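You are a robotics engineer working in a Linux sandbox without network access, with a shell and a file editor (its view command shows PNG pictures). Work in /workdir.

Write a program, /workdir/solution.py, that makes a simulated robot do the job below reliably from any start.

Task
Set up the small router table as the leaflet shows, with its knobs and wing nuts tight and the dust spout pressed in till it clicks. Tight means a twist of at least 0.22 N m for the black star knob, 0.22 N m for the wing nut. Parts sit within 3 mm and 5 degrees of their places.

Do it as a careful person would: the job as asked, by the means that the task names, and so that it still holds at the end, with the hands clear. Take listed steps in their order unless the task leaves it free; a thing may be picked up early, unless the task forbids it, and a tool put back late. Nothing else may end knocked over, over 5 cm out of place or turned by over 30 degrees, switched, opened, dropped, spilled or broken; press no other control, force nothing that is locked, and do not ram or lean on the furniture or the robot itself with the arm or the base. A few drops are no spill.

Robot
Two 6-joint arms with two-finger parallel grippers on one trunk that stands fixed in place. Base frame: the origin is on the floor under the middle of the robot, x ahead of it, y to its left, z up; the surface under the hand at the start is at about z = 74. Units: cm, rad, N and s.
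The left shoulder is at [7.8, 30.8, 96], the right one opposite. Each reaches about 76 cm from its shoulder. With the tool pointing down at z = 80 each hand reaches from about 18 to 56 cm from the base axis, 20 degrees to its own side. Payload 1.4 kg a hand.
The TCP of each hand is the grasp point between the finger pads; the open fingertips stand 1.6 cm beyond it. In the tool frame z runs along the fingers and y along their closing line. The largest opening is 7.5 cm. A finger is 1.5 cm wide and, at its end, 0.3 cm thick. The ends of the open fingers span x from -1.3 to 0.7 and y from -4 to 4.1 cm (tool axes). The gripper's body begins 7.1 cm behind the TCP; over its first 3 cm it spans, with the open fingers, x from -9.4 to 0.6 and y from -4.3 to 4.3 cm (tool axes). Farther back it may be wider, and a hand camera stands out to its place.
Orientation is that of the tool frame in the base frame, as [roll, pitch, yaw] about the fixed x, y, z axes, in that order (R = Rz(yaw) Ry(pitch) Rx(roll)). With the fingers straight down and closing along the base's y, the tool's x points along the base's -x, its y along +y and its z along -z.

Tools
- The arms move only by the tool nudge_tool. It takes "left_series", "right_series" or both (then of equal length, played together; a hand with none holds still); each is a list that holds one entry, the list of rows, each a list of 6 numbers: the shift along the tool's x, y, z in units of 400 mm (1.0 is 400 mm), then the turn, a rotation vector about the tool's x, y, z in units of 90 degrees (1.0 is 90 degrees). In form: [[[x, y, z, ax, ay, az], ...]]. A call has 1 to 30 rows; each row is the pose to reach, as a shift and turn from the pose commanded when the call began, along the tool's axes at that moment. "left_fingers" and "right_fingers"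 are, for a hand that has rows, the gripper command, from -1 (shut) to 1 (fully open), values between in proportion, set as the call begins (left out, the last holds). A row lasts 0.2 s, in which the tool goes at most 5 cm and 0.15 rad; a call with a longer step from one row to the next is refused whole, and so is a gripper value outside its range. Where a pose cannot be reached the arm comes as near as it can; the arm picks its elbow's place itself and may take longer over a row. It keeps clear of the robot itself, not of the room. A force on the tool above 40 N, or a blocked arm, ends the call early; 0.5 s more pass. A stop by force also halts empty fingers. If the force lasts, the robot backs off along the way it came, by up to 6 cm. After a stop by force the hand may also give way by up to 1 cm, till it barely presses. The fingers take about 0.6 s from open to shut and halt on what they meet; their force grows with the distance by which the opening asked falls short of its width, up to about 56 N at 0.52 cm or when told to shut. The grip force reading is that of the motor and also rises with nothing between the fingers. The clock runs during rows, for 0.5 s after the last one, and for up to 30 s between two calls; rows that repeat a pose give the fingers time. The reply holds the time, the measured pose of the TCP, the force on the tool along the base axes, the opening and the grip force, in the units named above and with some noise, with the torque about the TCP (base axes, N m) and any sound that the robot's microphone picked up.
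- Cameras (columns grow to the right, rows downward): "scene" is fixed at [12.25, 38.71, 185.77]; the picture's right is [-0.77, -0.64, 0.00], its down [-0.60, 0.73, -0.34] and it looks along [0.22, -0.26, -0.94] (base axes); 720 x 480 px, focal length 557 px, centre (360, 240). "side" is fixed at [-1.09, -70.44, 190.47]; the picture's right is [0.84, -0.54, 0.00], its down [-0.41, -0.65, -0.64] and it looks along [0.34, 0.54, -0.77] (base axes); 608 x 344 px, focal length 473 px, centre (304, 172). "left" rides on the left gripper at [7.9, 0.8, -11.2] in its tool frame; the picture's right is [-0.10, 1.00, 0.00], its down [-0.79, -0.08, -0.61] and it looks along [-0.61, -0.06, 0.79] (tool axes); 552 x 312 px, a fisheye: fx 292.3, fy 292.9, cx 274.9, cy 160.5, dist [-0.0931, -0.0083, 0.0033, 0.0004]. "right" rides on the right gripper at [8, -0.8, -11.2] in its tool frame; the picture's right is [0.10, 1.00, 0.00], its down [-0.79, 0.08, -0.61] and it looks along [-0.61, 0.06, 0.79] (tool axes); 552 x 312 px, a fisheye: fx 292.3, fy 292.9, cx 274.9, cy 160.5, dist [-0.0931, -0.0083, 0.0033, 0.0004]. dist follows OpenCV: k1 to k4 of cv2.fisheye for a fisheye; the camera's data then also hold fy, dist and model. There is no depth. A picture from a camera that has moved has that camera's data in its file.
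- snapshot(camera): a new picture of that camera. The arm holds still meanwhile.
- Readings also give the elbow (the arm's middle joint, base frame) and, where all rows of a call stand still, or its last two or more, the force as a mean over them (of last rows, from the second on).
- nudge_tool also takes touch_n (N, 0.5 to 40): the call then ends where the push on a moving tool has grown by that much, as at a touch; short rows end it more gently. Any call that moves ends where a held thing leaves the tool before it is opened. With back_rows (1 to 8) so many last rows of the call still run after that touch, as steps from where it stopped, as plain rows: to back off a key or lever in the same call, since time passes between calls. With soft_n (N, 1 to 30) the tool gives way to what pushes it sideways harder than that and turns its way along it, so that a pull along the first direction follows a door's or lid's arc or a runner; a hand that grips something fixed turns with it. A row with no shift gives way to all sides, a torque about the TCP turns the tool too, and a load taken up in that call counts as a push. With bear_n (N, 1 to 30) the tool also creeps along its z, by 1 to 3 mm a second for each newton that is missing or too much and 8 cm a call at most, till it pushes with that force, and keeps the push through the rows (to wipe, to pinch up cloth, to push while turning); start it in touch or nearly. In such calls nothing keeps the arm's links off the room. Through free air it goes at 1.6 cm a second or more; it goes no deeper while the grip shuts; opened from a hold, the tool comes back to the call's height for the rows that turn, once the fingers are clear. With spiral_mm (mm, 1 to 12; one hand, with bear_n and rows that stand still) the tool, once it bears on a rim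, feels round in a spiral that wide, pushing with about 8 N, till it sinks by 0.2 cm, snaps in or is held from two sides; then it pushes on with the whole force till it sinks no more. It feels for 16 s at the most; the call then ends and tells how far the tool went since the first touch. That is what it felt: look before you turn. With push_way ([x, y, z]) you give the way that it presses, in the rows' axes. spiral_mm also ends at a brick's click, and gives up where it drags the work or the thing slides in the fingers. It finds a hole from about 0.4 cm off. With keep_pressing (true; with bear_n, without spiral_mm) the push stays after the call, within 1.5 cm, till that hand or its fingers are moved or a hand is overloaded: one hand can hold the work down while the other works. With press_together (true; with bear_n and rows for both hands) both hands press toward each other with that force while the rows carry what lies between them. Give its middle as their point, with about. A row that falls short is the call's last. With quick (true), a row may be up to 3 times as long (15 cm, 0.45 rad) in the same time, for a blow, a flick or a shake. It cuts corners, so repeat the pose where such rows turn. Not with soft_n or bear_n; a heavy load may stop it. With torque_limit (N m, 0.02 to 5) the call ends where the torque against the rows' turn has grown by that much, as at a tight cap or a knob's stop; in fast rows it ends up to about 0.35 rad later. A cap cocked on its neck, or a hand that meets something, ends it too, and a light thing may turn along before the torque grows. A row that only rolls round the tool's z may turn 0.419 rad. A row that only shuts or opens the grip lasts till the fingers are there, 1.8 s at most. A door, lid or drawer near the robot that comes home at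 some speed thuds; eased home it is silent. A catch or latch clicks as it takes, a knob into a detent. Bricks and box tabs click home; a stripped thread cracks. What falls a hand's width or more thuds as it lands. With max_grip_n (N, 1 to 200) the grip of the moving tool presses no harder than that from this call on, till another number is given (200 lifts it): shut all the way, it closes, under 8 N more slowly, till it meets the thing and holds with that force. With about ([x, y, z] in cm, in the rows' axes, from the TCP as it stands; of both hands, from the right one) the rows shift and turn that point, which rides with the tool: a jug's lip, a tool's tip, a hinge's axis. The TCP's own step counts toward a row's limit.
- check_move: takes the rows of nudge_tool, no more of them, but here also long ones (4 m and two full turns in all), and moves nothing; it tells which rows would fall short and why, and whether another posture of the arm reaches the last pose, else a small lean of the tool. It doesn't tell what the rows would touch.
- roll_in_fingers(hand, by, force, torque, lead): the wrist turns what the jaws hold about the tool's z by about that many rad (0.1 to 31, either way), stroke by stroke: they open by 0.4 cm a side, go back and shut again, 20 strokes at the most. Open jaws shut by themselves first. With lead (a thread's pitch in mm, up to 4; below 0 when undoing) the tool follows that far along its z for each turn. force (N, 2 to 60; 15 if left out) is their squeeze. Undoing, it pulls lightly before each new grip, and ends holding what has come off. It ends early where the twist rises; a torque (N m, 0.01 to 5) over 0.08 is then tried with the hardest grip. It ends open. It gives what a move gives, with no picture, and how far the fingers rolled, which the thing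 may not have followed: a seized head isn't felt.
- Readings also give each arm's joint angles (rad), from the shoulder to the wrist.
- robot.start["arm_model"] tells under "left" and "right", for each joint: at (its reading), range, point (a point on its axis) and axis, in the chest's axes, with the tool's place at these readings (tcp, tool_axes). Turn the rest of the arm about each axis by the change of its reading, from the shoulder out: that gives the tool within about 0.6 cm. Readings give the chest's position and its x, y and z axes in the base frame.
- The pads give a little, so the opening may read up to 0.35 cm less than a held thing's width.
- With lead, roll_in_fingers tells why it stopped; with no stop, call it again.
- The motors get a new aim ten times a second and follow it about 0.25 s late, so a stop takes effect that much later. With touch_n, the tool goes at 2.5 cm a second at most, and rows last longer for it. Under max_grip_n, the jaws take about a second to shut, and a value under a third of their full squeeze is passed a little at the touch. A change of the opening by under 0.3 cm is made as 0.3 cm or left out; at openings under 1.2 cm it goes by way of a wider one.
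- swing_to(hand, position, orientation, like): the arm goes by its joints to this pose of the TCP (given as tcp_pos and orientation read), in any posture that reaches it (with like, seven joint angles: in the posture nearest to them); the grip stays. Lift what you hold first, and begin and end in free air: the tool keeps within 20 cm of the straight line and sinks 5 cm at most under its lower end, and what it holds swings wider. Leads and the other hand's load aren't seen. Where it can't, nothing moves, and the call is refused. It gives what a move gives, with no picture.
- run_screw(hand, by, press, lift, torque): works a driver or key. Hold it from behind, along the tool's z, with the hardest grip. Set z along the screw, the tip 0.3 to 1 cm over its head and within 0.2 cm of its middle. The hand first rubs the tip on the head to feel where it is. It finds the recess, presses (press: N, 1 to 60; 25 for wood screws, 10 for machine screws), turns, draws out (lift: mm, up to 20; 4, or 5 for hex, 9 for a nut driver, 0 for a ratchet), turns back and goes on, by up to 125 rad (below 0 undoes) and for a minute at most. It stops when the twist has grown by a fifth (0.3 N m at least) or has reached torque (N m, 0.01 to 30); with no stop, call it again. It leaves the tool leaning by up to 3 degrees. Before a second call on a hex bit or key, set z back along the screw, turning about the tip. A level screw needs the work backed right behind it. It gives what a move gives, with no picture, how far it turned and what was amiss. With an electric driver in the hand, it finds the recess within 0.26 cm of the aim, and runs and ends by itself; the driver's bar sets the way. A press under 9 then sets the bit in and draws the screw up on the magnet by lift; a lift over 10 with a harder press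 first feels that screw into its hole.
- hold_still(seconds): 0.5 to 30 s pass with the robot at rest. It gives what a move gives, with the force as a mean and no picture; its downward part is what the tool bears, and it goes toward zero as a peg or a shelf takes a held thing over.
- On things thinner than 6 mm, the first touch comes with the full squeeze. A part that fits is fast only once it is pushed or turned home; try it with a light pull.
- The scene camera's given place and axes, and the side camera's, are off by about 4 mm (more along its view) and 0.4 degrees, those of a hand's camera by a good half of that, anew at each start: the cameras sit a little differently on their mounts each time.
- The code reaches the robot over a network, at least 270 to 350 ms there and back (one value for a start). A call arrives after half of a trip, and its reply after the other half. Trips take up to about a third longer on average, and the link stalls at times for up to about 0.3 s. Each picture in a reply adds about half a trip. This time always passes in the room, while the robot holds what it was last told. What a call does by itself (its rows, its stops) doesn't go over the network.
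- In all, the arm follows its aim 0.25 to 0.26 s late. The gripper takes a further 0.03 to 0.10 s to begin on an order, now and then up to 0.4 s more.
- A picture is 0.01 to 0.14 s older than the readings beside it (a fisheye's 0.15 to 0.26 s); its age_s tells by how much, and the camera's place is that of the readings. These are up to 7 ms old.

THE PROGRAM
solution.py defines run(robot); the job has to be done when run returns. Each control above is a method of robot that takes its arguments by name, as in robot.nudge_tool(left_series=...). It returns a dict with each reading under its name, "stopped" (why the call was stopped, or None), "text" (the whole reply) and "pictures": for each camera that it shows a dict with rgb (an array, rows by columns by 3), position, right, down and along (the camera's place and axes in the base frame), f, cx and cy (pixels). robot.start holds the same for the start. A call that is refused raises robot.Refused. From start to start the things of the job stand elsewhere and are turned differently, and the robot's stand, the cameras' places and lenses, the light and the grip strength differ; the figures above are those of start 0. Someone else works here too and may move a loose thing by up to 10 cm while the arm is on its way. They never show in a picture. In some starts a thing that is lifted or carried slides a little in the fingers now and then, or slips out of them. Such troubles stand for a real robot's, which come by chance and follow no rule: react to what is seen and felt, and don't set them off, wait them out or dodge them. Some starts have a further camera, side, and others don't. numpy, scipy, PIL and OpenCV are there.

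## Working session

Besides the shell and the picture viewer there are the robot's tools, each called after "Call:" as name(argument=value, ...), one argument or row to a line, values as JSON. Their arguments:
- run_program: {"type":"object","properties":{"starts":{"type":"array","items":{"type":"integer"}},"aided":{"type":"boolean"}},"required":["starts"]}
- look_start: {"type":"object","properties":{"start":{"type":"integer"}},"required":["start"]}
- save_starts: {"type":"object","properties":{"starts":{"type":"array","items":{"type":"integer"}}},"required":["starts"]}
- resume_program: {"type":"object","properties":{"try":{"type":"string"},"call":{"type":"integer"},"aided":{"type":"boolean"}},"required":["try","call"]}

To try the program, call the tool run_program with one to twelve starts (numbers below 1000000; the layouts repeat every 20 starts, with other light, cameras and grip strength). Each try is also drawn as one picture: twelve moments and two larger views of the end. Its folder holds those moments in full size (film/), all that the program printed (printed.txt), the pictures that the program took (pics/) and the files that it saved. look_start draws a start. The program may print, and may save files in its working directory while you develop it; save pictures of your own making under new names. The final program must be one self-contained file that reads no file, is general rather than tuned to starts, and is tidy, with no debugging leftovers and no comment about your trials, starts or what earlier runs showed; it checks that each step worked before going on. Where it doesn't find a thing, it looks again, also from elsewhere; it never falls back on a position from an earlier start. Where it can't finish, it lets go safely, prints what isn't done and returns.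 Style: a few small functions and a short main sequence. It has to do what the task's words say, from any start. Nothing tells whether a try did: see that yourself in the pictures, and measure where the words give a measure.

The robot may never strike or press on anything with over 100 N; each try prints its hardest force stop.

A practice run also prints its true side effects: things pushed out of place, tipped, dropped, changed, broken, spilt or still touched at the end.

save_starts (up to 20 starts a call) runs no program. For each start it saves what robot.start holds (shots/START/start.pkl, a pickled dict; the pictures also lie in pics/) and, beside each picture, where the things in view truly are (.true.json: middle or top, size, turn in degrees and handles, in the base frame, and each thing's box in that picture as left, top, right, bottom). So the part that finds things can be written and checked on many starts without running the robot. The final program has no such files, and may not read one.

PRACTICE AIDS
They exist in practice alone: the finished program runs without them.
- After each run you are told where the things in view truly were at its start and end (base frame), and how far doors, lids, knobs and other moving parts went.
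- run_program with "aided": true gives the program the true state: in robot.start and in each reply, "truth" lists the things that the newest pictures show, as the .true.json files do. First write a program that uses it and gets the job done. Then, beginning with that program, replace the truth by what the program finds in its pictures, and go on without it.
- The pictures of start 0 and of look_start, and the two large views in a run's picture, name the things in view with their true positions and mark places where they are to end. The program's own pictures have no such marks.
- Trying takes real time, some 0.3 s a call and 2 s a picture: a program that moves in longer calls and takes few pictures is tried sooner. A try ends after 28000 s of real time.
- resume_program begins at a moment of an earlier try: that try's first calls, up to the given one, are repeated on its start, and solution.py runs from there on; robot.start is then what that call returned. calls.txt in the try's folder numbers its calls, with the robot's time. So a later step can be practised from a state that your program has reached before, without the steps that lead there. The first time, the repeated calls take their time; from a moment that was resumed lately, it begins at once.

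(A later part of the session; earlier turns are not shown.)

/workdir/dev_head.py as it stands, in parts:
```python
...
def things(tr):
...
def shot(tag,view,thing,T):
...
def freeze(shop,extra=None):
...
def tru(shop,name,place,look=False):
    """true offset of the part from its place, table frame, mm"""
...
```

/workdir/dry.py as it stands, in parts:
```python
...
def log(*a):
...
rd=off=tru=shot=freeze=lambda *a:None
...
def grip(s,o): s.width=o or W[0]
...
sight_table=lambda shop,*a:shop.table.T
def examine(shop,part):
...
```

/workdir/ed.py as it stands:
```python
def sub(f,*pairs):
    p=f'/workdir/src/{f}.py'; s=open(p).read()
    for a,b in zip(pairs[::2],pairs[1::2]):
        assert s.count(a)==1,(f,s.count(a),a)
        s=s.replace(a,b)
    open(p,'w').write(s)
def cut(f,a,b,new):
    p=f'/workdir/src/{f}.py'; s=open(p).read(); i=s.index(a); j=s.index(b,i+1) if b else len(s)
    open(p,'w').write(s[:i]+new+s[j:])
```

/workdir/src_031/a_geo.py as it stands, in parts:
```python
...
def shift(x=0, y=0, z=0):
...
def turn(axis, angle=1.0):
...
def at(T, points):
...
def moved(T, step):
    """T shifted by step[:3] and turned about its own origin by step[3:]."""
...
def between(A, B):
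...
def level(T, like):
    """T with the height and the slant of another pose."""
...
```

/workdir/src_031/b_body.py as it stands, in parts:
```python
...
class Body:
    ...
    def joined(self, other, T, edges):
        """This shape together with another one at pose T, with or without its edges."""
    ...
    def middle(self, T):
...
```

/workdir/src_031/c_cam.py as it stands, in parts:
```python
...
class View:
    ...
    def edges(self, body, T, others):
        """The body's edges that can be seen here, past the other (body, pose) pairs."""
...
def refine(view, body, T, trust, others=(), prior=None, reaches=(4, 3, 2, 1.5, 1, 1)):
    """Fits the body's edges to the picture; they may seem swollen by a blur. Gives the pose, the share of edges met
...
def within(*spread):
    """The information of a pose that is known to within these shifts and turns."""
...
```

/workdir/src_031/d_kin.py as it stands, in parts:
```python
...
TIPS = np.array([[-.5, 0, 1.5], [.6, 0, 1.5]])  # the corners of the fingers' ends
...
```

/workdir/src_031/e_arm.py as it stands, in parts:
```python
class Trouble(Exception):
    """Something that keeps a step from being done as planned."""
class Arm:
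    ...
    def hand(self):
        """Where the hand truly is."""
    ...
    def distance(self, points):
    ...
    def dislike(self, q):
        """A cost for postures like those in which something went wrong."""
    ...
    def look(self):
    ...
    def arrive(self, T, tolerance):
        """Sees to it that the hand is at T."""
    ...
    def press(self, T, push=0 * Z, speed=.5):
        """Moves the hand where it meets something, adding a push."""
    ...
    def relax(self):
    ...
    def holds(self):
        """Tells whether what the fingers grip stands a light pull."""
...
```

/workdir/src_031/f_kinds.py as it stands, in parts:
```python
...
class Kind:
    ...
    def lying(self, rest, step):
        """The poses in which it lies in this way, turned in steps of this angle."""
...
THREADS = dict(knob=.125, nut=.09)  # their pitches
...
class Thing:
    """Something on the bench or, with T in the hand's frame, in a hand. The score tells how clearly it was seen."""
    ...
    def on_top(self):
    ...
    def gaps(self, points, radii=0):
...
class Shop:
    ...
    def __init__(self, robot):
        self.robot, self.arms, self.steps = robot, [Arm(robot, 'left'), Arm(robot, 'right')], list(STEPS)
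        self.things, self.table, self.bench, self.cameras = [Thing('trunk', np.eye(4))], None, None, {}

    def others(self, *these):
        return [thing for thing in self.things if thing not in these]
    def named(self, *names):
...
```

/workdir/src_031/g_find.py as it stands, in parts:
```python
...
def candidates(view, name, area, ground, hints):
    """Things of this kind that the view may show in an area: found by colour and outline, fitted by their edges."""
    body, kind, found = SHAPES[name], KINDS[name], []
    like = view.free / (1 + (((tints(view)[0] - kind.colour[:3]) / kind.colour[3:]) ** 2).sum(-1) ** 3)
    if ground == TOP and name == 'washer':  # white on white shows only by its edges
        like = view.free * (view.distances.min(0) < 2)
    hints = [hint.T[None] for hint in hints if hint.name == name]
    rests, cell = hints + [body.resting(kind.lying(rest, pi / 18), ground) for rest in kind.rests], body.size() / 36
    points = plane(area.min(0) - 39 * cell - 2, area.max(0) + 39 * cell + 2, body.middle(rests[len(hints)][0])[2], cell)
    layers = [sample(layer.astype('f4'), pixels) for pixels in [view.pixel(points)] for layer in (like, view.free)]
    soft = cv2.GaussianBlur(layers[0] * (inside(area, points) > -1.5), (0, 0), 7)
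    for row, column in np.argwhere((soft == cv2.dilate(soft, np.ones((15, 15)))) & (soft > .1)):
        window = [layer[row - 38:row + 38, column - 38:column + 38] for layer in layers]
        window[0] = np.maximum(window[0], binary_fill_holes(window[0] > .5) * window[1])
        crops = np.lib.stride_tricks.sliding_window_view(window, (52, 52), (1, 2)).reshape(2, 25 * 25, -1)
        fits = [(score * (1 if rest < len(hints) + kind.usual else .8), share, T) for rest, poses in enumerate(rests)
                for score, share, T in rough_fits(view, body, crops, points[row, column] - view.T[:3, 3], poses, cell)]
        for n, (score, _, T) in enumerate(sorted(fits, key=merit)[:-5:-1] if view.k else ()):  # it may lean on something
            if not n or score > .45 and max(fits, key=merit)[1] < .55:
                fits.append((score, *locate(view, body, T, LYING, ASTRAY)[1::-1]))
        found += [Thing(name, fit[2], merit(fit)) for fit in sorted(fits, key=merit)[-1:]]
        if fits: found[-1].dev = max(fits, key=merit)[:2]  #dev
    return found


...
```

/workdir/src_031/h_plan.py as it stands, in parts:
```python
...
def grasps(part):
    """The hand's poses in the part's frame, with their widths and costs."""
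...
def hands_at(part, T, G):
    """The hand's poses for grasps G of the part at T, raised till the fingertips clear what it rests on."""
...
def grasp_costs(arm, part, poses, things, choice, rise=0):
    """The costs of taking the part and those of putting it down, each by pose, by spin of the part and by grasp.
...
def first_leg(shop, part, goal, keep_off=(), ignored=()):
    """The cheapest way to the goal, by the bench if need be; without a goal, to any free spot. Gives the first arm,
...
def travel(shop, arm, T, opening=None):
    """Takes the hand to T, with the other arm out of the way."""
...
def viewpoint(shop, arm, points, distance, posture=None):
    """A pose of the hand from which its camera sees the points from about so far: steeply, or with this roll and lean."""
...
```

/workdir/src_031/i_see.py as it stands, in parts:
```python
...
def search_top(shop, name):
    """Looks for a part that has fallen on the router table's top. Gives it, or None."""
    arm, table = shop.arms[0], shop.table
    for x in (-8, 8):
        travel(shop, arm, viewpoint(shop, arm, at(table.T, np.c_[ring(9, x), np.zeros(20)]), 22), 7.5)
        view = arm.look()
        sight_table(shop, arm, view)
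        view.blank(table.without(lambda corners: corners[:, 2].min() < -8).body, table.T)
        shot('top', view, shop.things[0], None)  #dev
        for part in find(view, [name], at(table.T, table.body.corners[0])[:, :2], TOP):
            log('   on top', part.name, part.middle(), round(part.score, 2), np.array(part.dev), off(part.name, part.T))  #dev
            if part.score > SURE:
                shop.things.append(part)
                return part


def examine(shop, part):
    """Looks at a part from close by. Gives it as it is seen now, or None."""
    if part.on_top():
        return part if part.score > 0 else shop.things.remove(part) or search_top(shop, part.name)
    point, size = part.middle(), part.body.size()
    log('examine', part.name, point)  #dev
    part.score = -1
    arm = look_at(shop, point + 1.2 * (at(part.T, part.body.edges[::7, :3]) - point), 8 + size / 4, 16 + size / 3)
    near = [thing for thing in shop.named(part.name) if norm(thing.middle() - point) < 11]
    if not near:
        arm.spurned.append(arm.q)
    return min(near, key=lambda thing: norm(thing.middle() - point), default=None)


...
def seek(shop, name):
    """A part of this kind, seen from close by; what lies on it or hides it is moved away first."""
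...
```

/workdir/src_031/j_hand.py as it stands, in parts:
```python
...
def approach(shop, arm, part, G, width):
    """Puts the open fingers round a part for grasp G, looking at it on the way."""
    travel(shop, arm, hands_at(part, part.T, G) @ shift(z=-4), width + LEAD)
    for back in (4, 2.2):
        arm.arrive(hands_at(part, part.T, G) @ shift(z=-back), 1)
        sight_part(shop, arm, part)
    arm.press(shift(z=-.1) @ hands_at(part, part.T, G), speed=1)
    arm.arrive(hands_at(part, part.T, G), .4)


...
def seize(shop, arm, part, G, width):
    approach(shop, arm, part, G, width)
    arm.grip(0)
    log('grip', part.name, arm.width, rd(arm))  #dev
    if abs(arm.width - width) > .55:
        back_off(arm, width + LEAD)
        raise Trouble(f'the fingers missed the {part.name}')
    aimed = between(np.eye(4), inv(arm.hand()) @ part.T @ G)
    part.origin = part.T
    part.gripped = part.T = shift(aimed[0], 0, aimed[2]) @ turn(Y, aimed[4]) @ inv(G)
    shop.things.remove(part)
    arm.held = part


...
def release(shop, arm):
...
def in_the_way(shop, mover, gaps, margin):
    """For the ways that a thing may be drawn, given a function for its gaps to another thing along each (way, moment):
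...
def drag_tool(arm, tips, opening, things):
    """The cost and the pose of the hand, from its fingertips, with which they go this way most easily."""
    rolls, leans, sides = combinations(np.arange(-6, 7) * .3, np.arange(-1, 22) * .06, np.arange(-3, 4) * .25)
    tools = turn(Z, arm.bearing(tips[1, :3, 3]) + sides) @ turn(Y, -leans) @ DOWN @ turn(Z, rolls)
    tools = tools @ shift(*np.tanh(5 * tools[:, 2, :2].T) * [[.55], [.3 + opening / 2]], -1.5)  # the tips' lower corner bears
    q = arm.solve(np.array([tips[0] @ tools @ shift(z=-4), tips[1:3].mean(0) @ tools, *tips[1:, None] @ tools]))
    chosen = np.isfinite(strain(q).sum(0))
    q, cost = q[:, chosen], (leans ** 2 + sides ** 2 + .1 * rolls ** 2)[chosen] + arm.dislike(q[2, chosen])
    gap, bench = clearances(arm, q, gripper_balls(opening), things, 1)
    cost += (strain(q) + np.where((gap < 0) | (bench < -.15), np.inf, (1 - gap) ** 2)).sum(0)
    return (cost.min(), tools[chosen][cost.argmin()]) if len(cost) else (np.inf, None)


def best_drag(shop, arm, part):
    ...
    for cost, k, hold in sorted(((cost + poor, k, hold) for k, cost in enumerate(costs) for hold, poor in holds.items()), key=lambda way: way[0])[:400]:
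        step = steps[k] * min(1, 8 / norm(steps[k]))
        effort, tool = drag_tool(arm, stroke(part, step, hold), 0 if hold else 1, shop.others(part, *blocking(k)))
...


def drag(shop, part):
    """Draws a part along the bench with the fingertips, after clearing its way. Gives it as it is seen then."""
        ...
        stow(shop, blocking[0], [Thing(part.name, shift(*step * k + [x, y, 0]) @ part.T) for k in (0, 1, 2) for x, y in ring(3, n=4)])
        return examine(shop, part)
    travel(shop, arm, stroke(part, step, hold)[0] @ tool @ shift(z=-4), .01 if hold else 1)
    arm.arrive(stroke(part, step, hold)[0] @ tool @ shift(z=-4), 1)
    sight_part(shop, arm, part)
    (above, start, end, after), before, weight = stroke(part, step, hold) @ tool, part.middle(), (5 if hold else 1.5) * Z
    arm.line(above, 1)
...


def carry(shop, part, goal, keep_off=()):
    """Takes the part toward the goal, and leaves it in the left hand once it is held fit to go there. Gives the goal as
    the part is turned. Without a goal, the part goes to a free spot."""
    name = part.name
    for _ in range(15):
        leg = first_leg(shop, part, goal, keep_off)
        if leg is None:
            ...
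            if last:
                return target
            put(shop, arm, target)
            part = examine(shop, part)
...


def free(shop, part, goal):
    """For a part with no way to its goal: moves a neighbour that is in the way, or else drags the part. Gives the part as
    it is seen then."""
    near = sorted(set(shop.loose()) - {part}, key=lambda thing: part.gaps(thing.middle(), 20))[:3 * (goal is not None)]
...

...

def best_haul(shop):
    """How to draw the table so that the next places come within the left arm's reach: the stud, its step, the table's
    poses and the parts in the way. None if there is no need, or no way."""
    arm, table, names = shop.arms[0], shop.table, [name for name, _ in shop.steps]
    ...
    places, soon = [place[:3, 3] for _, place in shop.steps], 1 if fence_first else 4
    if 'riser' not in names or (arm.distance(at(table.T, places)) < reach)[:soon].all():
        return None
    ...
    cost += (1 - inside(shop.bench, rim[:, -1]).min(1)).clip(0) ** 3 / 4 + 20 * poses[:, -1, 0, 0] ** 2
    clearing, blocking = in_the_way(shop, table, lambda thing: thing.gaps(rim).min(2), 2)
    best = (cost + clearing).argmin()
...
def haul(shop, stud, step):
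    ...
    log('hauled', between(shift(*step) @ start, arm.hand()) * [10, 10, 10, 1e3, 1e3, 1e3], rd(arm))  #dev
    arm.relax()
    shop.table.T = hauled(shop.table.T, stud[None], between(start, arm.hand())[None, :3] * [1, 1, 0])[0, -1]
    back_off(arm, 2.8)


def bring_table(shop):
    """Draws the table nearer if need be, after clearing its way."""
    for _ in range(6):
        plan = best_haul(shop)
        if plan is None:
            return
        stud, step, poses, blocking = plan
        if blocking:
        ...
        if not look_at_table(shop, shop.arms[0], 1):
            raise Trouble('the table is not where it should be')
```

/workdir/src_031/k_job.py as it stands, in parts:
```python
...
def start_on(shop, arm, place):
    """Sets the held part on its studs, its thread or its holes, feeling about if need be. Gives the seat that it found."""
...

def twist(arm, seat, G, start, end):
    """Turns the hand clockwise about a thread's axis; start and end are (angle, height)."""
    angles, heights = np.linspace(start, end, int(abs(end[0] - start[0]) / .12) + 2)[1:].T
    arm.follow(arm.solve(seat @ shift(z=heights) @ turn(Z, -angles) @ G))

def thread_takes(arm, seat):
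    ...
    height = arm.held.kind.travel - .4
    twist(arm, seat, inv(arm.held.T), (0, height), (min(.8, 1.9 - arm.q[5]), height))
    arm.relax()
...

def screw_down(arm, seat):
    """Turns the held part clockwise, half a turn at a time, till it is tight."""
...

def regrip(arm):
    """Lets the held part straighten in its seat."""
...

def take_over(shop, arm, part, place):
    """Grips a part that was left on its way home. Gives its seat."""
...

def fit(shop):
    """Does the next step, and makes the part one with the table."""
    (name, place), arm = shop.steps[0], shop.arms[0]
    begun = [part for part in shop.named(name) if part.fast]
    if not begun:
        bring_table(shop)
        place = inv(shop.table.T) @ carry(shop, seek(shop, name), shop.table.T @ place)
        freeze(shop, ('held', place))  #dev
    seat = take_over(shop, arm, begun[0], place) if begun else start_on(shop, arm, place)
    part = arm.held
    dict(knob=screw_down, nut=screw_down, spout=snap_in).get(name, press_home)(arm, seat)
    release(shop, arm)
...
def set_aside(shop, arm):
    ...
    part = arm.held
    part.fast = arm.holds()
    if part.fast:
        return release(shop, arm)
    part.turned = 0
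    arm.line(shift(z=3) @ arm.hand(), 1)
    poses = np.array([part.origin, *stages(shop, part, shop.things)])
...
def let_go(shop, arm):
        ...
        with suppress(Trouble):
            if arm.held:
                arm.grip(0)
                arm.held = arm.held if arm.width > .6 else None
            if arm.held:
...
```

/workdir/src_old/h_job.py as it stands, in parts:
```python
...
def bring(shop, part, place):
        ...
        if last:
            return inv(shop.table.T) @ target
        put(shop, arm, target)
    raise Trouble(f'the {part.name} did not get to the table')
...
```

```bash
cd /workdir && cat > /tmp/e.py <<'E'
from ed import *
cut('k_job','def screw_down','def regrip','''def reach_round(arm, seat, start, end):
    """Opens the fingers, turns them about a thread's axis and grips again."""
    arm.relax()
    arm.grip(5.1)
    twist(arm, seat, start, end)
    arm.grip(0)


def take_hub(arm, seat, height):
    """Changes the grip on a nut from its wings' tips, which slip under a twist, to its hub."""
    quarter, drop = np.copysign(pi / 2, arm.q[5] + .1), at(inv(arm.held.T), TIPS)[:, 2].min() - .3
    reach_round(arm, seat, (0, height), (-quarter, height - drop))
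    arm.held.T = arm.held.T @ shift(z=drop) @ turn(Z, -quarter)


def screw_down(arm, seat):
    """Turns the held part clockwise, half a turn at a time, till it is tight."""
    part, lead = arm.held, THREADS[arm.held.name] / (2 * pi)
    seat = seat @ turn(Z, between(seat, arm.hand() @ part.T)[5])
    angle, height, tight = 0, part.kind.travel - lead * part.turned, False
    arm.press(seat @ shift(z=height) @ inv(part.T))
    if part.name == 'nut':
        take_hub(arm, seat, height)
    while not tight:
        if arm.q[5] > 1.4:
            reach_round(arm, seat, (angle, height), (angle - pi, height))
            angle -= pi
        if height < -.25 or arm.width < .6:
            raise Trouble(f'the {part.name} does not get tight')
        step = min(1.6 - arm.q[5], max(height / lead - 6, .3))
        part.turned += step
        twist(arm, seat, (angle, height), (angle + step, height - lead * step))
        angle, height = angle + step, height - lead * step
        tight = arm.reply[arm.name + '_moment'][2] > .36
        log('screw', round(angle, 2), round(height * 10, 2), between(seat @ shift(z=height) @ turn(Z, -angle), arm.hand() @ part.T) * [10, 10, 10, 1e3, 1e3, 1e3], rd(arm))  #dev
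    arm.relax()


''')
sub('k_job','def twist(arm, seat, G, start, end):','def twist(arm, seat, start, end):',
 'turn(Z, -angles) @ G))','turn(Z, -angles) @ inv(arm.held.T)))',
 'twist(arm, seat, inv(arm.held.T), (0, height)','twist(arm, seat, (0, height)',
 '''    arm.relax()
    return arm.holds()''','''    arm.relax()
    arm.held.fast = arm.holds()
    return arm.held.fast''')
cut('k_job','def take_over','def fit(','''def left_on(shop, arm, name, place):
    """Looks for a part that was left at this place, on its way home. Gives it, or None."""
    part = next((part for part in shop.named(name) if part.fast), Thing(name, shop.table.T @ place))
    travel(shop, arm, viewpoint(shop, arm, at(shop.table.T @ place, part.body.edges[::7, :3]), 16), 7.5)
    view, cover = arm.look(), shop.cover(shop.table) + [(shop.table.body, shop.table.T)]
    table = sight_table(shop, arm, view)
    if table is None:
        raise Trouble('the table is not where it was')
    poses = [table @ place @ shift(z=height) @ spin for height in np.arange(0, part.kind.travel + .2, .4)
             for spin in part.kind.lying(np.eye(4), .15 if name in THREADS else 7)]
    seen, share, _ = max((refine(view, part.body, T, within(.1, .1, .3, .02, .02, .1), [(shop.table.body, table)]) for T in poses), key=lambda fit: fit[1])
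    log('left on', name, round(share, 2), between(table @ place, seen) * [10, 10, 10, 57, 57, 57], tru(shop, name, place))  #dev
    shot('left', view, part, seen)  #dev
    if share > .55 or part.fast:
        part.T = shop.table.T @ inv(table) @ seen
        shop.things = [thing for thing in shop.others(part) if thing.name != name or thing.gaps(part.middle()) > 1] + [part]
        return part


def take_over(shop, arm, part, place):
    """Grips a part that was left on its way home. Gives its seat."""
    choice = grasps(part)
    costs = grasp_costs(arm, part, part.T[None], shop.others(part), choice, .1)[0, 0]
    spin, g = np.unravel_index(costs.argmin(), costs.shape)
    seize(shop, arm, part, part.kind.spins[spin] @ choice[0][g], choice[1][g])
    seat = level(arm.hand() @ part.T, shop.table.T @ place)
    return shift(*(shop.table.T @ place)[:3, 3] - seat[:3, 3]) @ seat


''')
sub('k_job','''    view, cover = arm.look(), shop.cover(shop.table) + [(shop.table.body, shop.table.T)]
''','''    view = arm.look()
''',
'''    begun = [part for part in shop.named(name) if part.fast]
    if not begun:
        bring_table(shop)
        place = inv(shop.table.T) @ carry(shop, seek(shop, name), shop.table.T @ place)
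        freeze(shop, ('held', place))  #dev
    seat = take_over(shop, arm, begun[0], place) if begun else start_on(shop, arm, place)
    part = arm.held
''','''    part = left_on(shop, arm, name, place) if shop.begun else None
    if not part:
        shop.begun = False
        bring_table(shop)
        place, shop.begun = carry(shop, seek(shop, name), place), True
        freeze(shop, ('held', place))  #dev
    seat = take_over(shop, arm, part, place) if part else start_on(shop, arm, place)
    part = arm.held
''',
'''    shop.things.remove(part)
    shop.table.body = shop.table.body.joined(part.body, place, name == 'fence')
''','''    shop.things.remove(part)
    shop.table.body, shop.begun = shop.table.body.joined(part.body, place, name == 'fence'), False
''',
'''    part.fast = arm.holds()
    if part.fast:
        return release(shop, arm)
    part.turned = 0
''','''    part.fast = part.fast or arm.holds()
    if part.fast:
        return release(shop, arm)
''',
'''        if height < -.25 or arm.width < .6:
            raise Trouble(f'the {part.name} does not get tight')
''','''        if height < -.25 or arm.width < .6:
            part.fast, part.turned = (True, part.turned) if height > -.25 else (False, 0)
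            raise Trouble(f'the {part.name} does not get tight')
''',
'''            if arm.held:
                arm.grip(0)
                arm.held''','''            if arm.held and not arm.held.fast:
                arm.grip(0)
                arm.held''')
sub('f_kinds','''        self.things, self.table, self.bench, self.cameras = [Thing('trunk', np.eye(4))], None, None, {}
''','''        self.things, self.table, self.bench, self.cameras = [Thing('trunk', np.eye(4))], None, None, {}
        self.begun = False  # the next part has been at its place
''')
E
PYTHONPATH=. python3 /tmp/e.py; V=1 python3 dry.py 2 2>&1 | tail -30
```

```text
   plan fence NONE [43.82 51.16 76.4 ] take [ 0. inf] goal inf 45
   plan fence NONE [43.82 51.16 76.4 ] take [ 0. inf] goal inf 79
   plan fence NONE [43.82 51.16 76.4 ] take [ 0. inf] goal inf 70
   drag fence left [-2.16  1.44  0.  ] hold None cost 0.1 0.2 [] lean 17.0
   plan fence NONE [41.66 52.6  76.4 ] take [ 0. inf] goal inf 38
   plan fence NONE [41.66 52.6  76.4 ] take [ 0. inf] goal inf 69
   plan fence NONE [41.66 52.6  76.4 ] take [ 0. inf] goal inf 79
   plan fence NONE [41.66 52.6  76.4 ] take [ 0. inf] goal inf 70
   drag fence left [2.6 0.  0. ] hold None cost 0.1 0.0 [] lean 0.0
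   plan fence NONE [44.26 52.6  76.4 ] take [ 0. inf] goal inf 38
   plan fence NONE [44.26 52.6  76.4 ] take [ 0. inf] goal inf 45
   plan fence NONE [44.26 52.6  76.4 ] take [ 0. inf] goal inf 79
   plan fence NONE [44.26 52.6  76.4 ] take [ 0. inf] goal inf 70
   drag fence left [-2.16 -1.44  0.  ] hold None cost 0.1 0.4 [] lean 34.0
   plan fence NONE [42.1  51.16 76.4 ] take [ 0. inf] goal inf 38
   plan fence NONE [42.1  51.16 76.4 ] take [ 0. inf] goal inf 45
   plan fence NONE [42.1  51.16 76.4 ] take [ 0. inf] goal inf 79
   plan fence NONE [42.1  51.16 76.4 ] take [ 0. inf] goal inf 70
   drag fence left [2.6 0.  0. ] hold None cost 0.1 0.0 [] lean 0.0
   plan fence NONE [44.7  51.16 76.4 ] take [ 0. inf] goal inf 38
   plan fence NONE [44.7  51.16 76.4 ] take [ 0. inf] goal inf 45
   plan fence NONE [44.7  51.16 76.4 ] take [ 0. inf] goal inf 79
   plan fence NONE [44.7  51.16 76.4 ] take [ 0. inf] goal inf 70
   drag fence left [-2.16  1.44  0.  ] hold None cost 0.1 0.3 [] lean 17.0
   plan fence NONE [42.54 52.6  76.4 ] take [ 0. inf] goal inf 38
   plan fence NONE [42.54 52.6  76.4 ] take [ 0. inf] goal inf 45
   plan fence NONE [42.54 52.6  76.4 ] take [ 0. inf] goal inf 79
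   plan fence NONE [42.54 52.6  76.4 ] take [ 0. inf] goal inf 70
   drag fence left [-2.16 -1.44  0.  ] hold None cost 0.1 0.3 [] lean 31.0
2 fencl2 fenc! fenc! fenc! fenc! DRAG fenc! fenc! fenc! fenc! DRAG fenc! fenc! fenc! fenc! DRAG fenc! fenc! fenc! fenc! DRAG fenc! fenc! fenc! fenc! DRAG fenc! fenc! fenc! fenc! DRAG fenc! fenc! fenc! fenc! DRAG fenc! fenc! fenc! fenc! DRAG fenc! fenc! fenc! fenc! DRAG fenc! fenc! fenc! fenc! DRAG fenc! fenc! fenc! fenc! DRAG fenc! fenc! fenc! fenc! DRAG fenc! fenc! fenc! fenc! DRAG fenc! fenc! fenc! fenc! DRAG fenc! fenc! fenc! fenc! DRAG TROUBLE the fence did not get where it should 17/26 17/26 21/26 16/26 23/26 23/26 23/26 16/26 23/26 23/26 23/26 23/26 23/26 23/26 23/26 23/26 31s
```

```bash
cd /workdir && cat > /tmp/e.py <<'E'
from ed import *
sub('j_hand','''def carry(shop, part, goal, keep_off=()):
    """Takes the part toward the goal, and leaves it in the left hand once it is held fit to go there. Gives the goal as
    the part is turned. Without a goal, the part goes to a free spot."""
    name = part.name
    for _ in range(15):
''','''def carry(shop, part, place, keep_off=()):
    """Takes the part toward its place on the table, and leaves it in the left hand once it is held fit to go there.
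    Gives the place as the part is turned. Without a place, the part goes to a free spot."""
    name = part.name
    for _ in range(15):
        goal = None if place is None else shop.table.T @ place
''','''                return target
''','''                return inv(shop.table.T) @ target
''',
'''    if abs(arm.width - width) > .55:''','''    if abs(arm.width - width) > (.85 if part.name == 'nut' else .55):''',
'''arm.arrive(hands_at(part, part.T, G), .4)''','''arm.arrive(hands_at(part, part.T, G), .65)''',
'''    q, cost = q[:, chosen], (leans ** 2 + sides ** 2 + .1 * rolls ** 2)[chosen] + arm.dislike(q[2, chosen])
''','''    edgewise = 10 * tools[:, 2, 0] ** 2 * (not opening)  # shut fingers that press with their edge slip off
    q, cost = q[:, chosen], (leans ** 2 + sides ** 2 + .1 * rolls ** 2 + edgewise)[chosen] + arm.dislike(q[2, chosen])
''',
'''        step = steps[k] * min(1, 8 / norm(steps[k]))''','''        step = steps[k] * min(1, (5 if holds[None] else 8) / norm(steps[k]))''')
sub('g_find','max(fits, key=merit)[1] < .55:','max(fits, key=merit)[1] < .75:')
E
PYTHONPATH=. python3 /tmp/e.py; V=1 python3 dry.py 2 2>&1 | tail -42 | cut -c1-200; cat map.py
```

```text
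   plan fence [37.6 41.8] 38 cost 1.5 left first 0.0 to goal 0.0 lean 10.0 10.0
   plan fence [37.6 41.8] 38 cost 1.5 left first 0.0 to goal 0.0 lean 10.0 10.0
   plan washer [22.3 -4.4] 16 cost 5.7 left first 2.0 to goal 2.2 lean 0.0 0.0
   plan washer NONE [51.4 10.4 74.4] take [inf inf] goal 1.7802996082335028 16
   plan washer NONE [51.4 10.4 74.4] take [inf inf] goal 1.7802996082335028 16
   plan washer NONE [51.4 10.4 74.4] take [inf inf] goal 1.7802996082335028 16
   plan washer NONE [51.4 10.4 74.4] take [inf inf] goal 1.7802996082335028 16
   drag washer left [0. 8. 0.] hold 0.2 cost 4.1 0.9 [] lean 3.0
   drag washer right [-0. -8.  0.] hold 0.2 cost 7.3 8.3 [] lean 31.0
   plan washer NONE [51.4 18.4 74.4] take [inf inf] goal 1.7802996082335028 16
   plan washer NONE [51.4 18.4 74.4] take [inf inf] goal 1.7802996082335028 16
   plan washer NONE [51.4 18.4 74.4] take [inf inf] goal 1.7802996082335028 16
   plan washer NONE [51.4 18.4 74.4] take [inf inf] goal 1.7802996082335028 16
   drag washer left [0. 8. 0.] hold 0.2 cost 2.7 2.2 [] lean 3.0
   plan washer NONE [51.4 26.4 74.4] take [inf inf] goal 1.7802996082335028 16
   plan washer NONE [51.4 26.4 74.4] take [inf inf] goal 1.7802996082335028 16
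   plan washer NONE [51.4 26.4 74.4] take [inf inf] goal 1.7802996082335028 16
   plan washer NONE [51.4 26.4 74.4] take [inf inf] goal 1.7802996082335028 16
   drag washer left [0. 8. 0.] hold 0.2 cost 2.3 2.1 [] lean 3.0
   plan washer [51.4 34.4] 16 cost 5.5 left first 0.4 to [40.5 39. ] 0.3 lean 21.0 21.0
   plan washer [40.5 39. ] 16 cost 3.3 left first 0.0 to goal 1.8 lean 10.0 10.0
   plan knob [ 37.  -11.2] 42 cost 1.6 left first 0.0 to goal 0.1 lean 15.0 15.0
   plan knob [ 32.  -19.6] 42 cost 2.1 left first 0.2 to goal 0.4 lean 21.0 21.0
   plan spout [61.8 56.2] 213 cost 6.6 left first 0.6 to [41.49 36.61] 0.2 lean 35.0 33.0
   plan spout [40.5 39. ] 213 cost 4.4 left first 0.7 to [40.5 39. ] 0.7 lean 38.0 57.0
   plan spout [40.5 39. ] 213 cost 1.5 left first 0.0 to goal 0.0 lean 10.0 10.0
   plan riser [37.4 71.4] 70 cost 3.4 left first 0.0 to goal 1.9 lean 15.0 15.0
   plan featherboard [48.4 62. ] 149 cost 3.7 left first 0.0 to [38.  46.5] 0.0 lean 15.0 15.0
   plan featherboard [38.  46.5] 149 cost 2.1 left first 0.0 to goal 0.6 lean 10.0 10.0
   plan nut [ 25.6  -18.31] 450 cost 5.5 right first 0.0 to [ 40.92 -27.  ] 0.0 lean 8.0 8.0
   plan nut [ 40.5 -26. ] 450 cost 4.0 right first 0.5 to [ 30.42 -16.2 ] 0.5 lean 28.0 50.0
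   plan nut [ 30.5 -16. ] 450 cost 1.6 left first 0.0 to goal 0.0 lean 22.0 10.0
   plan nut [ 51.41 -29.49] 450 cost 5.1 right first 1.4 to [ 30.58 -16.2 ] 0.6 lean 44.0 35.0
   plan nut [ 30.5 -16. ] 450 cost 1.6 left first 0.0 to goal 0.0 lean 22.0 10.0
   plan guard [ 53.3 -17.9] 206 cost 4.8 right first 0.1 to [ 35.75 -14.1 ] 0.5 lean 12.0 23.0
   plan guard [ 35.5 -13.5] 206 cost 2.8 left first 0.8 to goal 0.5 lean 23.0 10.0
   plan block [29.1 -7.9] 338 cost 2.9 left first 0.6 to goal 0.8 lean 15.0 15.0
2 fencl2 fencl2 washl6 wash! wash! wash! wash! DRAG DRAG wash! wash! wash! wash! DRAG wash! wash! wash! wash! DRAG washl6 washl3 knobl2 knobl2 spoul7 spoul4 spoul2 risel3 featl4 featl2 nutr6 nutr4 nut
def draw_map(shop,path,extra=()):
    s=7; im=np.full((int(80*s),int(130*s),3),255,'u1'); P=lambda p:np.c_[(90-p[:,1])*s,(92-p[:,0])*s].astype('i4')
    cv2.polylines(im,[P(shop.bench)],True,(0,150,0))
    for a in shop.arms:
        for r in (53,66,76): cv2.polylines(im,[P(ring(r,*a.foot[:2,3],n=90))],True,(220,220,220))
    for t in shop.things:
        for c in t.body.corners: cv2.polylines(im,[cv2.convexHull(P(at(t.T,c)))],True,(0,0,0))
        cv2.putText(im,t.name[:5],tuple(int(x) for x in P(t.T[None,:3,3])[0]),0,.4,(0,0,255))
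    for p in extra: cv2.circle(im,tuple(int(x) for x in P(p[None])[0]),3,(255,0,0),-1)
    cv2.imwrite(path,im); return im
```

View /workdir/view/map2.png

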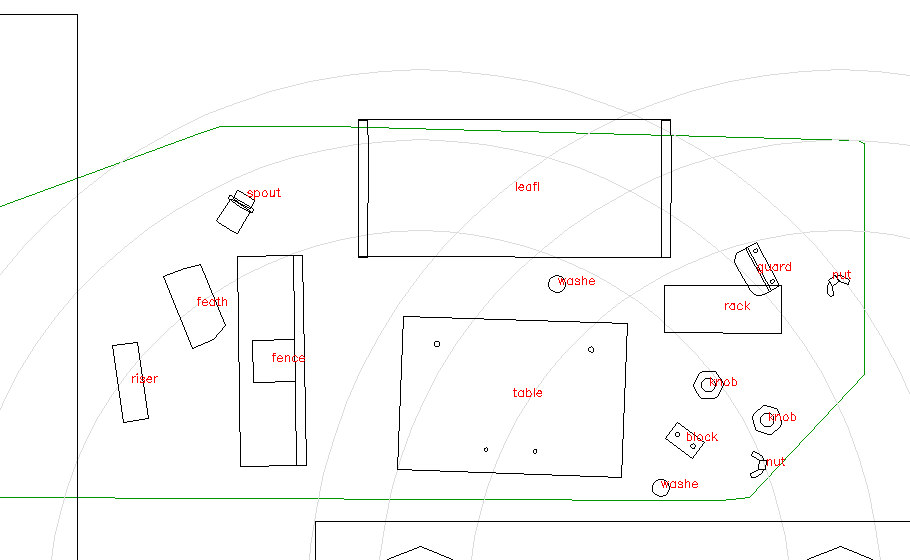

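```bash
cd /workdir && grep -h "drag washer\|dragged\|TROUBLE\|DONE\|STOP\|pressed\|drawn\|HALT" runs/030_start2/log.txt runs/031_start22/log.txt | cut -c1-200
```

```text
[39 154] drag washer left [-2.16  1.44  0.  ] cost 3.5 roll lean side [ 0.3   0.24 -0.75] [-0.45  0.96  1.27  0.69  0.14  0.98]
[39 154] drag washer right [-1.56 -7.85  0.  ] cost 3.2 roll lean side [0.   0.54 0.5 ] [ 0.7   1.24  0.76  0.58 -0.26 -0.48]
[46 193] pressed [ 0.36 -1.65  1.9  -2.81  5.17 -5.56] F [2.4, 0.3, 10.7] M [-0.13, 0.13, 0.06] w 0.0 lag [10. 53. 35. -6. 24. 12.]
[54 225] dragged [-1.56 -7.85  0.  ] [-0.19 -4.04  0.03]
[54 225] drag washer left [-3.06 -7.39  0.  ] cost 2.3 roll lean side [ 0.9   0.12 -0.25] [-0.56  1.08  1.05  0.86  0.01  1.05]
[54 225] drag washer right [-1.56 -7.85  0.  ] cost 1.4 roll lean side [-0.3   0.42  0.25] [ 0.72  1.16  0.89  0.6  -0.09 -0.52]
[61 264] pressed [ 1.45  1.03 -1.41  3.33 -3.18 -2.14] F [3.6, 1.7, 9.6] M [-0.07, 0.28, 0.06] w 0.0 lag [  8.  46.  33.   5. -21.   1.]
[65 279] dragged [-1.56 -7.85  0.  ] [-1.46 -7.2  -0.15]
[65 279] drag washer left [-7.39 -3.06  0.  ] cost 1.5 roll lean side [1.5  0.06 0.  ] [-0.71  1.2   0.81  1.03 -0.02  1.38]
[65 279] drag washer right [-7.39 -3.06  0.  ] cost 0.7 roll lean side [1.8  0.48 0.25] [ 0.48  0.83  1.69  0.09 -0.17  1.45]
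[70 306] pressed [ 0.24 -0.08  2.21  0.47  1.18 -3.5 ] F [0.0, -1.1, 7.2] M [-0.13, 0.02, -0.02] w 0.0 lag [ 9. 51. 26.  2. 15. -9.]
[74 318] dragged [-7.39 -3.06  0.  ] [-6.28 -2.64  0.  ]
[90 354] DONE washer
[95 380] TROUBLE lost
[103 457] TROUBLE lost
[110 524] TROUBLE lost
[115 533] HALT time
[44 142] STOP {'stopped': 'stopped in row 5 (left hand): the held thing left the tool; the commanded pose is now the measured one', 'stopped in row 5 (left hand)': 'the held thing left the tool; the c
[45 143] TROUBLE the left arm was stopped
[76 214] DONE fence TRUE [ 0.53 -0.17 -0.  ] tilt 0 yaw 0.0
[109 296] DONE washer TRUE [ 0.38 -0.57 -0.  ] tilt 0 yaw -18.0
[118 334] drag washer left [-0.  -2.6  0. ] hold 0.2 cost 7.8 3.4 [] lean 10.0
[120 368] TROUBLE the washer is not where it was
[131 406] drag washer right [-2.3  -5.54  0.  ] hold 0.7 cost 4.5 3.7 [] lean 48.0
[138 463] pressed [ -4.4   -3.29  -5.84 -12.84  17.18  -5.36] F [-4.0, -2.2, 5.5] M [0.02, 0.0, -0.03] w 0.0 lag [ -0.  56. -15.  28.   5. -21.]
[139 467] drawn [-6.53 -2.24 -6.99] F [3.6, 3.4, 1.0] M [0.05, 0.01, -0.04] w 0.0 lag [-19.  -7.  34.  75.  34. -18.]
[143 477] dragged [-2.3  -5.54  0.  ] [0.24 0.15 0.  ]
[143 477] drag washer left [0.  2.6 0. ] hold 0.7 cost 8.8 12.5 [] lean 3.0
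[143 477] drag washer right [-2.3  -5.54  0.  ] hold 0.7 cost 4.9 5.8 [] lean 48.0
[147 519] pressed [ -3.86  -4.27  -6.69 -17.79  19.7   -3.82] F [0.1, -2.9, 8.4] M [-0.03, 0.04, 0.03] w 0.0 lag [ 8. 53. 31. 13. 23. 13.]
[148 523] drawn [-5.21 -0.71 -6.32] F [3.9, 4.6, 2.2] M [0.06, 0.03, -0.01] w 0.0 lag [-21.  -9.  36.  78.  33. -19.]
[151 532] dragged [-2.3  -5.54  0.  ] None
[151 532] TROUBLE the washer is lost from sight
[160 570] drag washer left [0. 8. 0.] hold None cost 5.4 4.6 [] lean 3.0
[160 570] drag washer right [-3.06 -7.39  0.  ] hold 0.7 cost 5.0 5.6 [] lean 48.0
[165 603] pressed [  9.22  -3.69  11.81 -15.74 -46.42   1.62] F [-3.2, 1.0, 3.0] M [-0.05, 0.0, -0.05] w 1.02 lag [  9.  68.  11.  10. -15. -12.]
[166 608] drawn [-4.3  -5.57  5.17] F [3.1, -3.5, 0.5] M [0.03, 0.06, 0.01] w 1.02 lag [ 40. -13.  16. -19. -13.  13.]
[169 616] dragged [0. 8. 0.] [-0.4   7.83  0.  ]
[169 616] drag washer left [-0.  -2.6  0. ] hold 0.2 cost 6.9 3.5 [] lean 3.0
[173 655] pressed [ 0.57  1.03  2.43  3.34 -7.16 -4.27] F [-0.3, -0.3, 2.7] M [0.03, 0.07, -0.05] w 0.0 lag [  9.  65.  25. -15.   1. -20.]
[174 657] drawn [-9.18  1.72  3.58] F [-5.6, 3.7, 2.1] M [0.07, 0.13, -0.05] w 0.0 lag [-37.  67. -31. -31.  15. -14.]
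[177 666] dragged [-0.  -2.6  0. ] [ 0.18 -0.1   0.01]
[177 666] drag washer left [0.51 2.55 0.  ] hold 0.7 cost 8.1 3.8 [] lean 3.0
[182 711] pressed [-2.04  0.88 -0.52  3.72  9.08  1.76] F [0.9, -1.2, 9.8] M [-0.05, 0.01, 0.03] w 0.0 lag [  1.  54.  29. -38.  33.  17.]
[183 713] drawn [-3.17  6.54  0.81] F [3.6, -3.0, 1.4] M [-0.04, 0.09, 0.03] w 0.0 lag [ 35.  -9.  25. -27. -17.  12.]
[186 722] dragged [0.51 2.55 0.  ] [ 0.31  2.56 -0.06]
[186 722] drag washer left [0.51 2.55 0.  ] hold 0.7 cost 8.1 4.4 [] lean 3.0
[190 760] pressed [-0.73  0.77 -0.04  3.26  2.14  1.89] F [0.4, 0.2, 6.9] M [-0.04, 0.05, -0.02] w 0.0 lag [ -8.  56.  27. -30.   1.   2.]
[191 763] drawn [-3.07 -1.1   1.23] F [4.0, -4.0, 0.1] M [0.03, 0.04, 0.04] w 0.0 lag [ 52. -12.  28. -27. -14.  13.]
[194 771] dragged [0.51 2.55 0.  ] [ 0.29  1.26 -0.03]
[194 771] drag washer left [0.51 2.55 0.  ] hold 0.2 cost 6.6 4.3 [] lean 3.0
[198 810] pressed [-0.11  0.68 -0.34  0.07  0.47  2.22] F [1.8, 0.0, 8.8] M [0.07, 0.02, 0.09] w 0.0 lag [ -9.  56.  25. -26.  33.  16.]
[199 812] drawn [-1.29  0.84  0.85] F [3.4, -3.4, 0.5] M [-0.03, 0.04, 0.07] w 0.0 lag [ 46. -13.  29. -22. -14.  15.]
[202 821] dragged [0.51 2.55 0.  ] [ 0.37  1.58 -0.06]
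[202 821] drag washer left [0.51 2.55 0.  ] hold 0.2 cost 6.6 4.9 [] lean 3.0
[206 861] pressed [ 0.51 -0.26  2.   -2.57 -1.61  1.09] F [0.2, 0.7, 2.7] M [0.06, 0.03, -0.04] w 0.0 lag [ -9.  58.  30. -32.  13. -12.]
[207 863] drawn [-1.44 -4.21  3.02] F [2.2, -4.1, 0.2] M [-0.02, 0.09, 0.07] w 0.0 lag [ 57.  -5.  22. -20. -16.  10.]
[210 872] dragged [0.51 2.55 0.  ] [ 0.23  0.1  -0.03]
[210 872] drag washer left [0.  2.6 0. ] hold None cost 5.1 6.7 [] lean 3.0
[214 912] pressed [-2.07  1.67  4.74  1.3   2.18  3.01] F [-3.7, 0.5, 2.1] M [0.04, 0.07, 0.01] w 1.02 lag [-10.  53.   7. -29. -12.   2.]
[215 915] drawn [-4.17 -1.54  2.24] F [3.0, -3.8, -0.7] M [-0.01, 0.08, 0.05] w 1.02 lag [ 30. -21.   7. -19.  -9.  12.]
[218 924] dragged [0.  2.6 0. ] [ 0.18  2.93 -0.05]
[218 924] drag washer left [0.  2.6 0. ] hold 0.2 cost 6.6 7.3 [] lean 3.0
[222 963] pressed [  2.95  -1.32   7.34 -10.12 -14.5   -0.27] F [0.8, 0.8, 4.2] M [0.08, 0.12, -0.05] w 0.0 lag [-10.  74.  31. -34.  10. -15.]
[223 966] drawn [-1.23  1.05  4.79] F [2.8, -2.9, 0.3] M [-0.03, 0.06, 0.06] w 0.0 lag [46.  4. 17. -9. -9. 14.]
[226 975] dragged [0.  2.6 0. ] [0.05 0.02 0.01]
[226 975] drag washer left [-0.  -2.6  0. ] hold 0.2 cost 6.6 9.2 [] lean 3.0
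[230 1014] pressed [ 0.49  0.43  6.98 -4.09 -3.82  1.97] F [-0.1, 0.0, 4.1] M [0.05, 0.14, 0.0] w 0.0 lag [ -1.  74.  32. -47.  13. -14.]
[231 1017] STOP {'stopped': 'stopped in row 8 (left hand): the arm was blocked; the commanded pose is now the measured one', 'the left forearm leant on something, up to 20 N': '', 'stopped in row 8 (l
[232 1018] TROUBLE the left arm was stopped
[285 1116] DONE washer TRUE [ 0.84 -0.11 -0.  ] tilt 0 yaw -71.0
[301 1174] TROUBLE the left hand does not get where it should
[402 1471] DONE knob TRUE [0.35 0.59 0.  ] tilt 0 yaw 179.3
[496 1745] DONE knob TRUE [ 1.84 -1.11  0.  ] tilt 0 yaw 0.1
[527 1831] STOP {'stopped': 'stopped in row 18 (left hand): the held thing left the tool; the commanded pose is now the measured one', 'stopped in row 18 (left hand)': 'the held thing left the tool; t
[528 1832] TROUBLE the left arm was stopped
[528 1832] HALT troubles
```

```bash
cd /workdir && cat > /tmp/e.py <<'E'
from ed import *
sub('j_hand','''    """For a part with no way to its goal: moves a neighbour that is in the way, or else drags the part. Gives the part as
    it is seen then."""''','''    """For a part with no way to its goal: moves a neighbour or the table if that is in the way, or else drags the part.
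    Gives the part as it is seen then."""''',
'''            return examine(shop, part)
    return drag(shop, part)
''','''            return examine(shop, part)
    if not part.on_top() and first_leg(shop, part, goal, ignored=[shop.table]) and bring_table(shop, part):
        return examine(shop, part)
    return drag(shop, part)
''',
'''def best_haul(shop):
    """How to draw the table so that the next places come within the left arm's reach: the stud, its step, the table's
    poses and the parts in the way. None if there is no need, or no way."""''','''def best_haul(shop, cramped):
    """How to draw the table so that the next places come within the left arm's reach, and a cramped part gets room:
    the stud, its step, the table's poses and the parts in the way. None if there is no need, or no way."""''',
'''(arm.distance(at(table.T, places)) < reach)[:soon].all():''','''(arm.distance(at(table.T, places)) < reach)[:soon].all() and not cramped:''',
'''    clearing, blocking = in_the_way(shop, table,''','''    if cramped:
        cost += 4 * (8 - norm(rim[:, -1] - cramped.middle(), axis=2).min(1)).clip(0)
    clearing, blocking = in_the_way(shop, table,''',
'''def bring_table(shop):
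    """Draws the table nearer if need be, after clearing its way."""
    for _ in range(6):
        plan = best_haul(shop)
        if plan is None:
            return
''','''def bring_table(shop, cramped=None):
    """Draws the table nearer, or away from a cramped part, if need be; its way is cleared first. Tells whether it moved."""
    before = shop.table.T
    for _ in range(6):
        plan = best_haul(shop, cramped)
        if plan is None:
            break
''',
'''            raise Trouble('the table is not where it should be')
''','''            raise Trouble('the table is not where it should be')
    return norm(between(before, shop.table.T)[:2]) > 1
''')
E
PYTHONPATH=. python3 /tmp/e.py; V=1 python3 dry.py 2 2>&1 | tail -42 | cut -c1-200
```

```text
   plan fence [37.6 41.8] 38 cost 1.5 left first 0.0 to goal 0.0 lean 10.0 10.0
   plan fence [37.6 41.8] 38 cost 1.5 left first 0.0 to goal 0.0 lean 10.0 10.0
   plan washer [22.3 -4.4] 16 cost 5.7 left first 2.0 to goal 2.2 lean 0.0 0.0
   plan washer NONE [51.4 10.4 74.4] take [inf inf] goal 1.7802996082335028 16
   plan washer NONE [51.4 10.4 74.4] take [inf inf] goal 1.7802996082335028 16
   plan washer NONE [51.4 10.4 74.4] take [inf inf] goal 1.7802996082335028 16
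   plan washer NONE [51.4 10.4 74.4] take [inf inf] goal 1.7802996082335028 16
   plan washer [51.4 10.4] 16 cost 3.6 left first 0.3 to [33. -1.] 0.3 lean 21.0 21.0
   haul [ 3.5  -7.68  1.4 ] [-3.06 -2.57  0.  ] cost 1.0 far [0. 0. 0. 0. 0. 0. 0. 0. 0. 0.] yaw 2.0 edge 0.5 []
   haul [ 3.5  -7.68  1.4 ] [0. 0. 0.] cost 0.0 far [0. 0. 0. 0. 0. 0. 0. 0. 0. 0.] yaw 0.0 edge 0.5 []
   plan washer [51.4 10.4] 16 cost 6.6 left first 1.7 to goal 3.3 lean 10.0 10.0
   plan knob [ 37.  -11.2] 44 cost 1.6 left first 0.0 to goal 0.1 lean 15.0 15.0
   plan knob [ 32.  -19.6] 44 cost 2.1 left first 0.2 to goal 0.4 lean 21.0 21.0
   plan spout [61.8 56.2] 240 cost 6.6 left first 0.6 to [41.49 34.11] 0.2 lean 35.0 33.0
   plan spout [40.5 36.5] 240 cost 4.4 left first 0.7 to [40.5 41.5] 0.7 lean 38.0 57.0
   plan spout [40.5 41.5] 240 cost 1.5 left first 0.0 to goal 0.0 lean 10.0 10.0
   plan riser [37.4 71.4] 69 cost 3.4 left first 0.0 to goal 1.9 lean 15.0 15.0
   plan featherboard [48.4 62. ] 142 cost 3.7 left first 0.0 to [38. 44.] 0.0 lean 15.0 15.0
   plan featherboard [38. 44.] 142 cost 2.1 left first 0.0 to goal 0.6 lean 10.0 10.0
   plan nut [ 25.6  -18.31] 427 cost 5.7 right first 0.0 to [ 40.92 -27.  ] 0.0 lean 8.0 8.0
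   plan nut [ 40.5 -26. ] 427 cost 4.2 right first 0.5 to [ 30.42 -16.2 ] 0.5 lean 28.0 50.0
   plan nut [ 30.5 -16. ] 427 cost 1.8 left first 0.2 to goal 0.1 lean 17.0 5.0
   plan nut [ 51.41 -29.49] 427 cost 5.2 right first 1.4 to [ 30.58 -16.2 ] 0.6 lean 44.0 35.0
   plan nut [ 30.5 -16. ] 427 cost 1.7 left first 0.1 to goal 0.1 lean 17.0 5.0
   plan guard [ 53.3 -17.9] 213 cost 4.8 right first 0.1 to [ 35.75 -14.1 ] 0.5 lean 12.0 23.0
   plan guard [ 35.5 -13.5] 213 cost 2.8 left first 0.8 to goal 0.5 lean 23.0 10.0
   plan block [29.1 -7.9] 338 cost 4.0 left first 1.7 to goal 0.8 lean 15.0 15.0
2 fencl2 fencl2 washl6 wash! wash! wash! wash! washl4 HAUL[-3. -3.]y2e0 HAUL[0. 0.]y0e0 washl7 knobl2 knobl2 spoul7 spoul4 spoul2 risel3 featl4 featl2 nutr6 nutr4 nutl2 nutr5 nutl2 guarr5 guarl3 blocl
```

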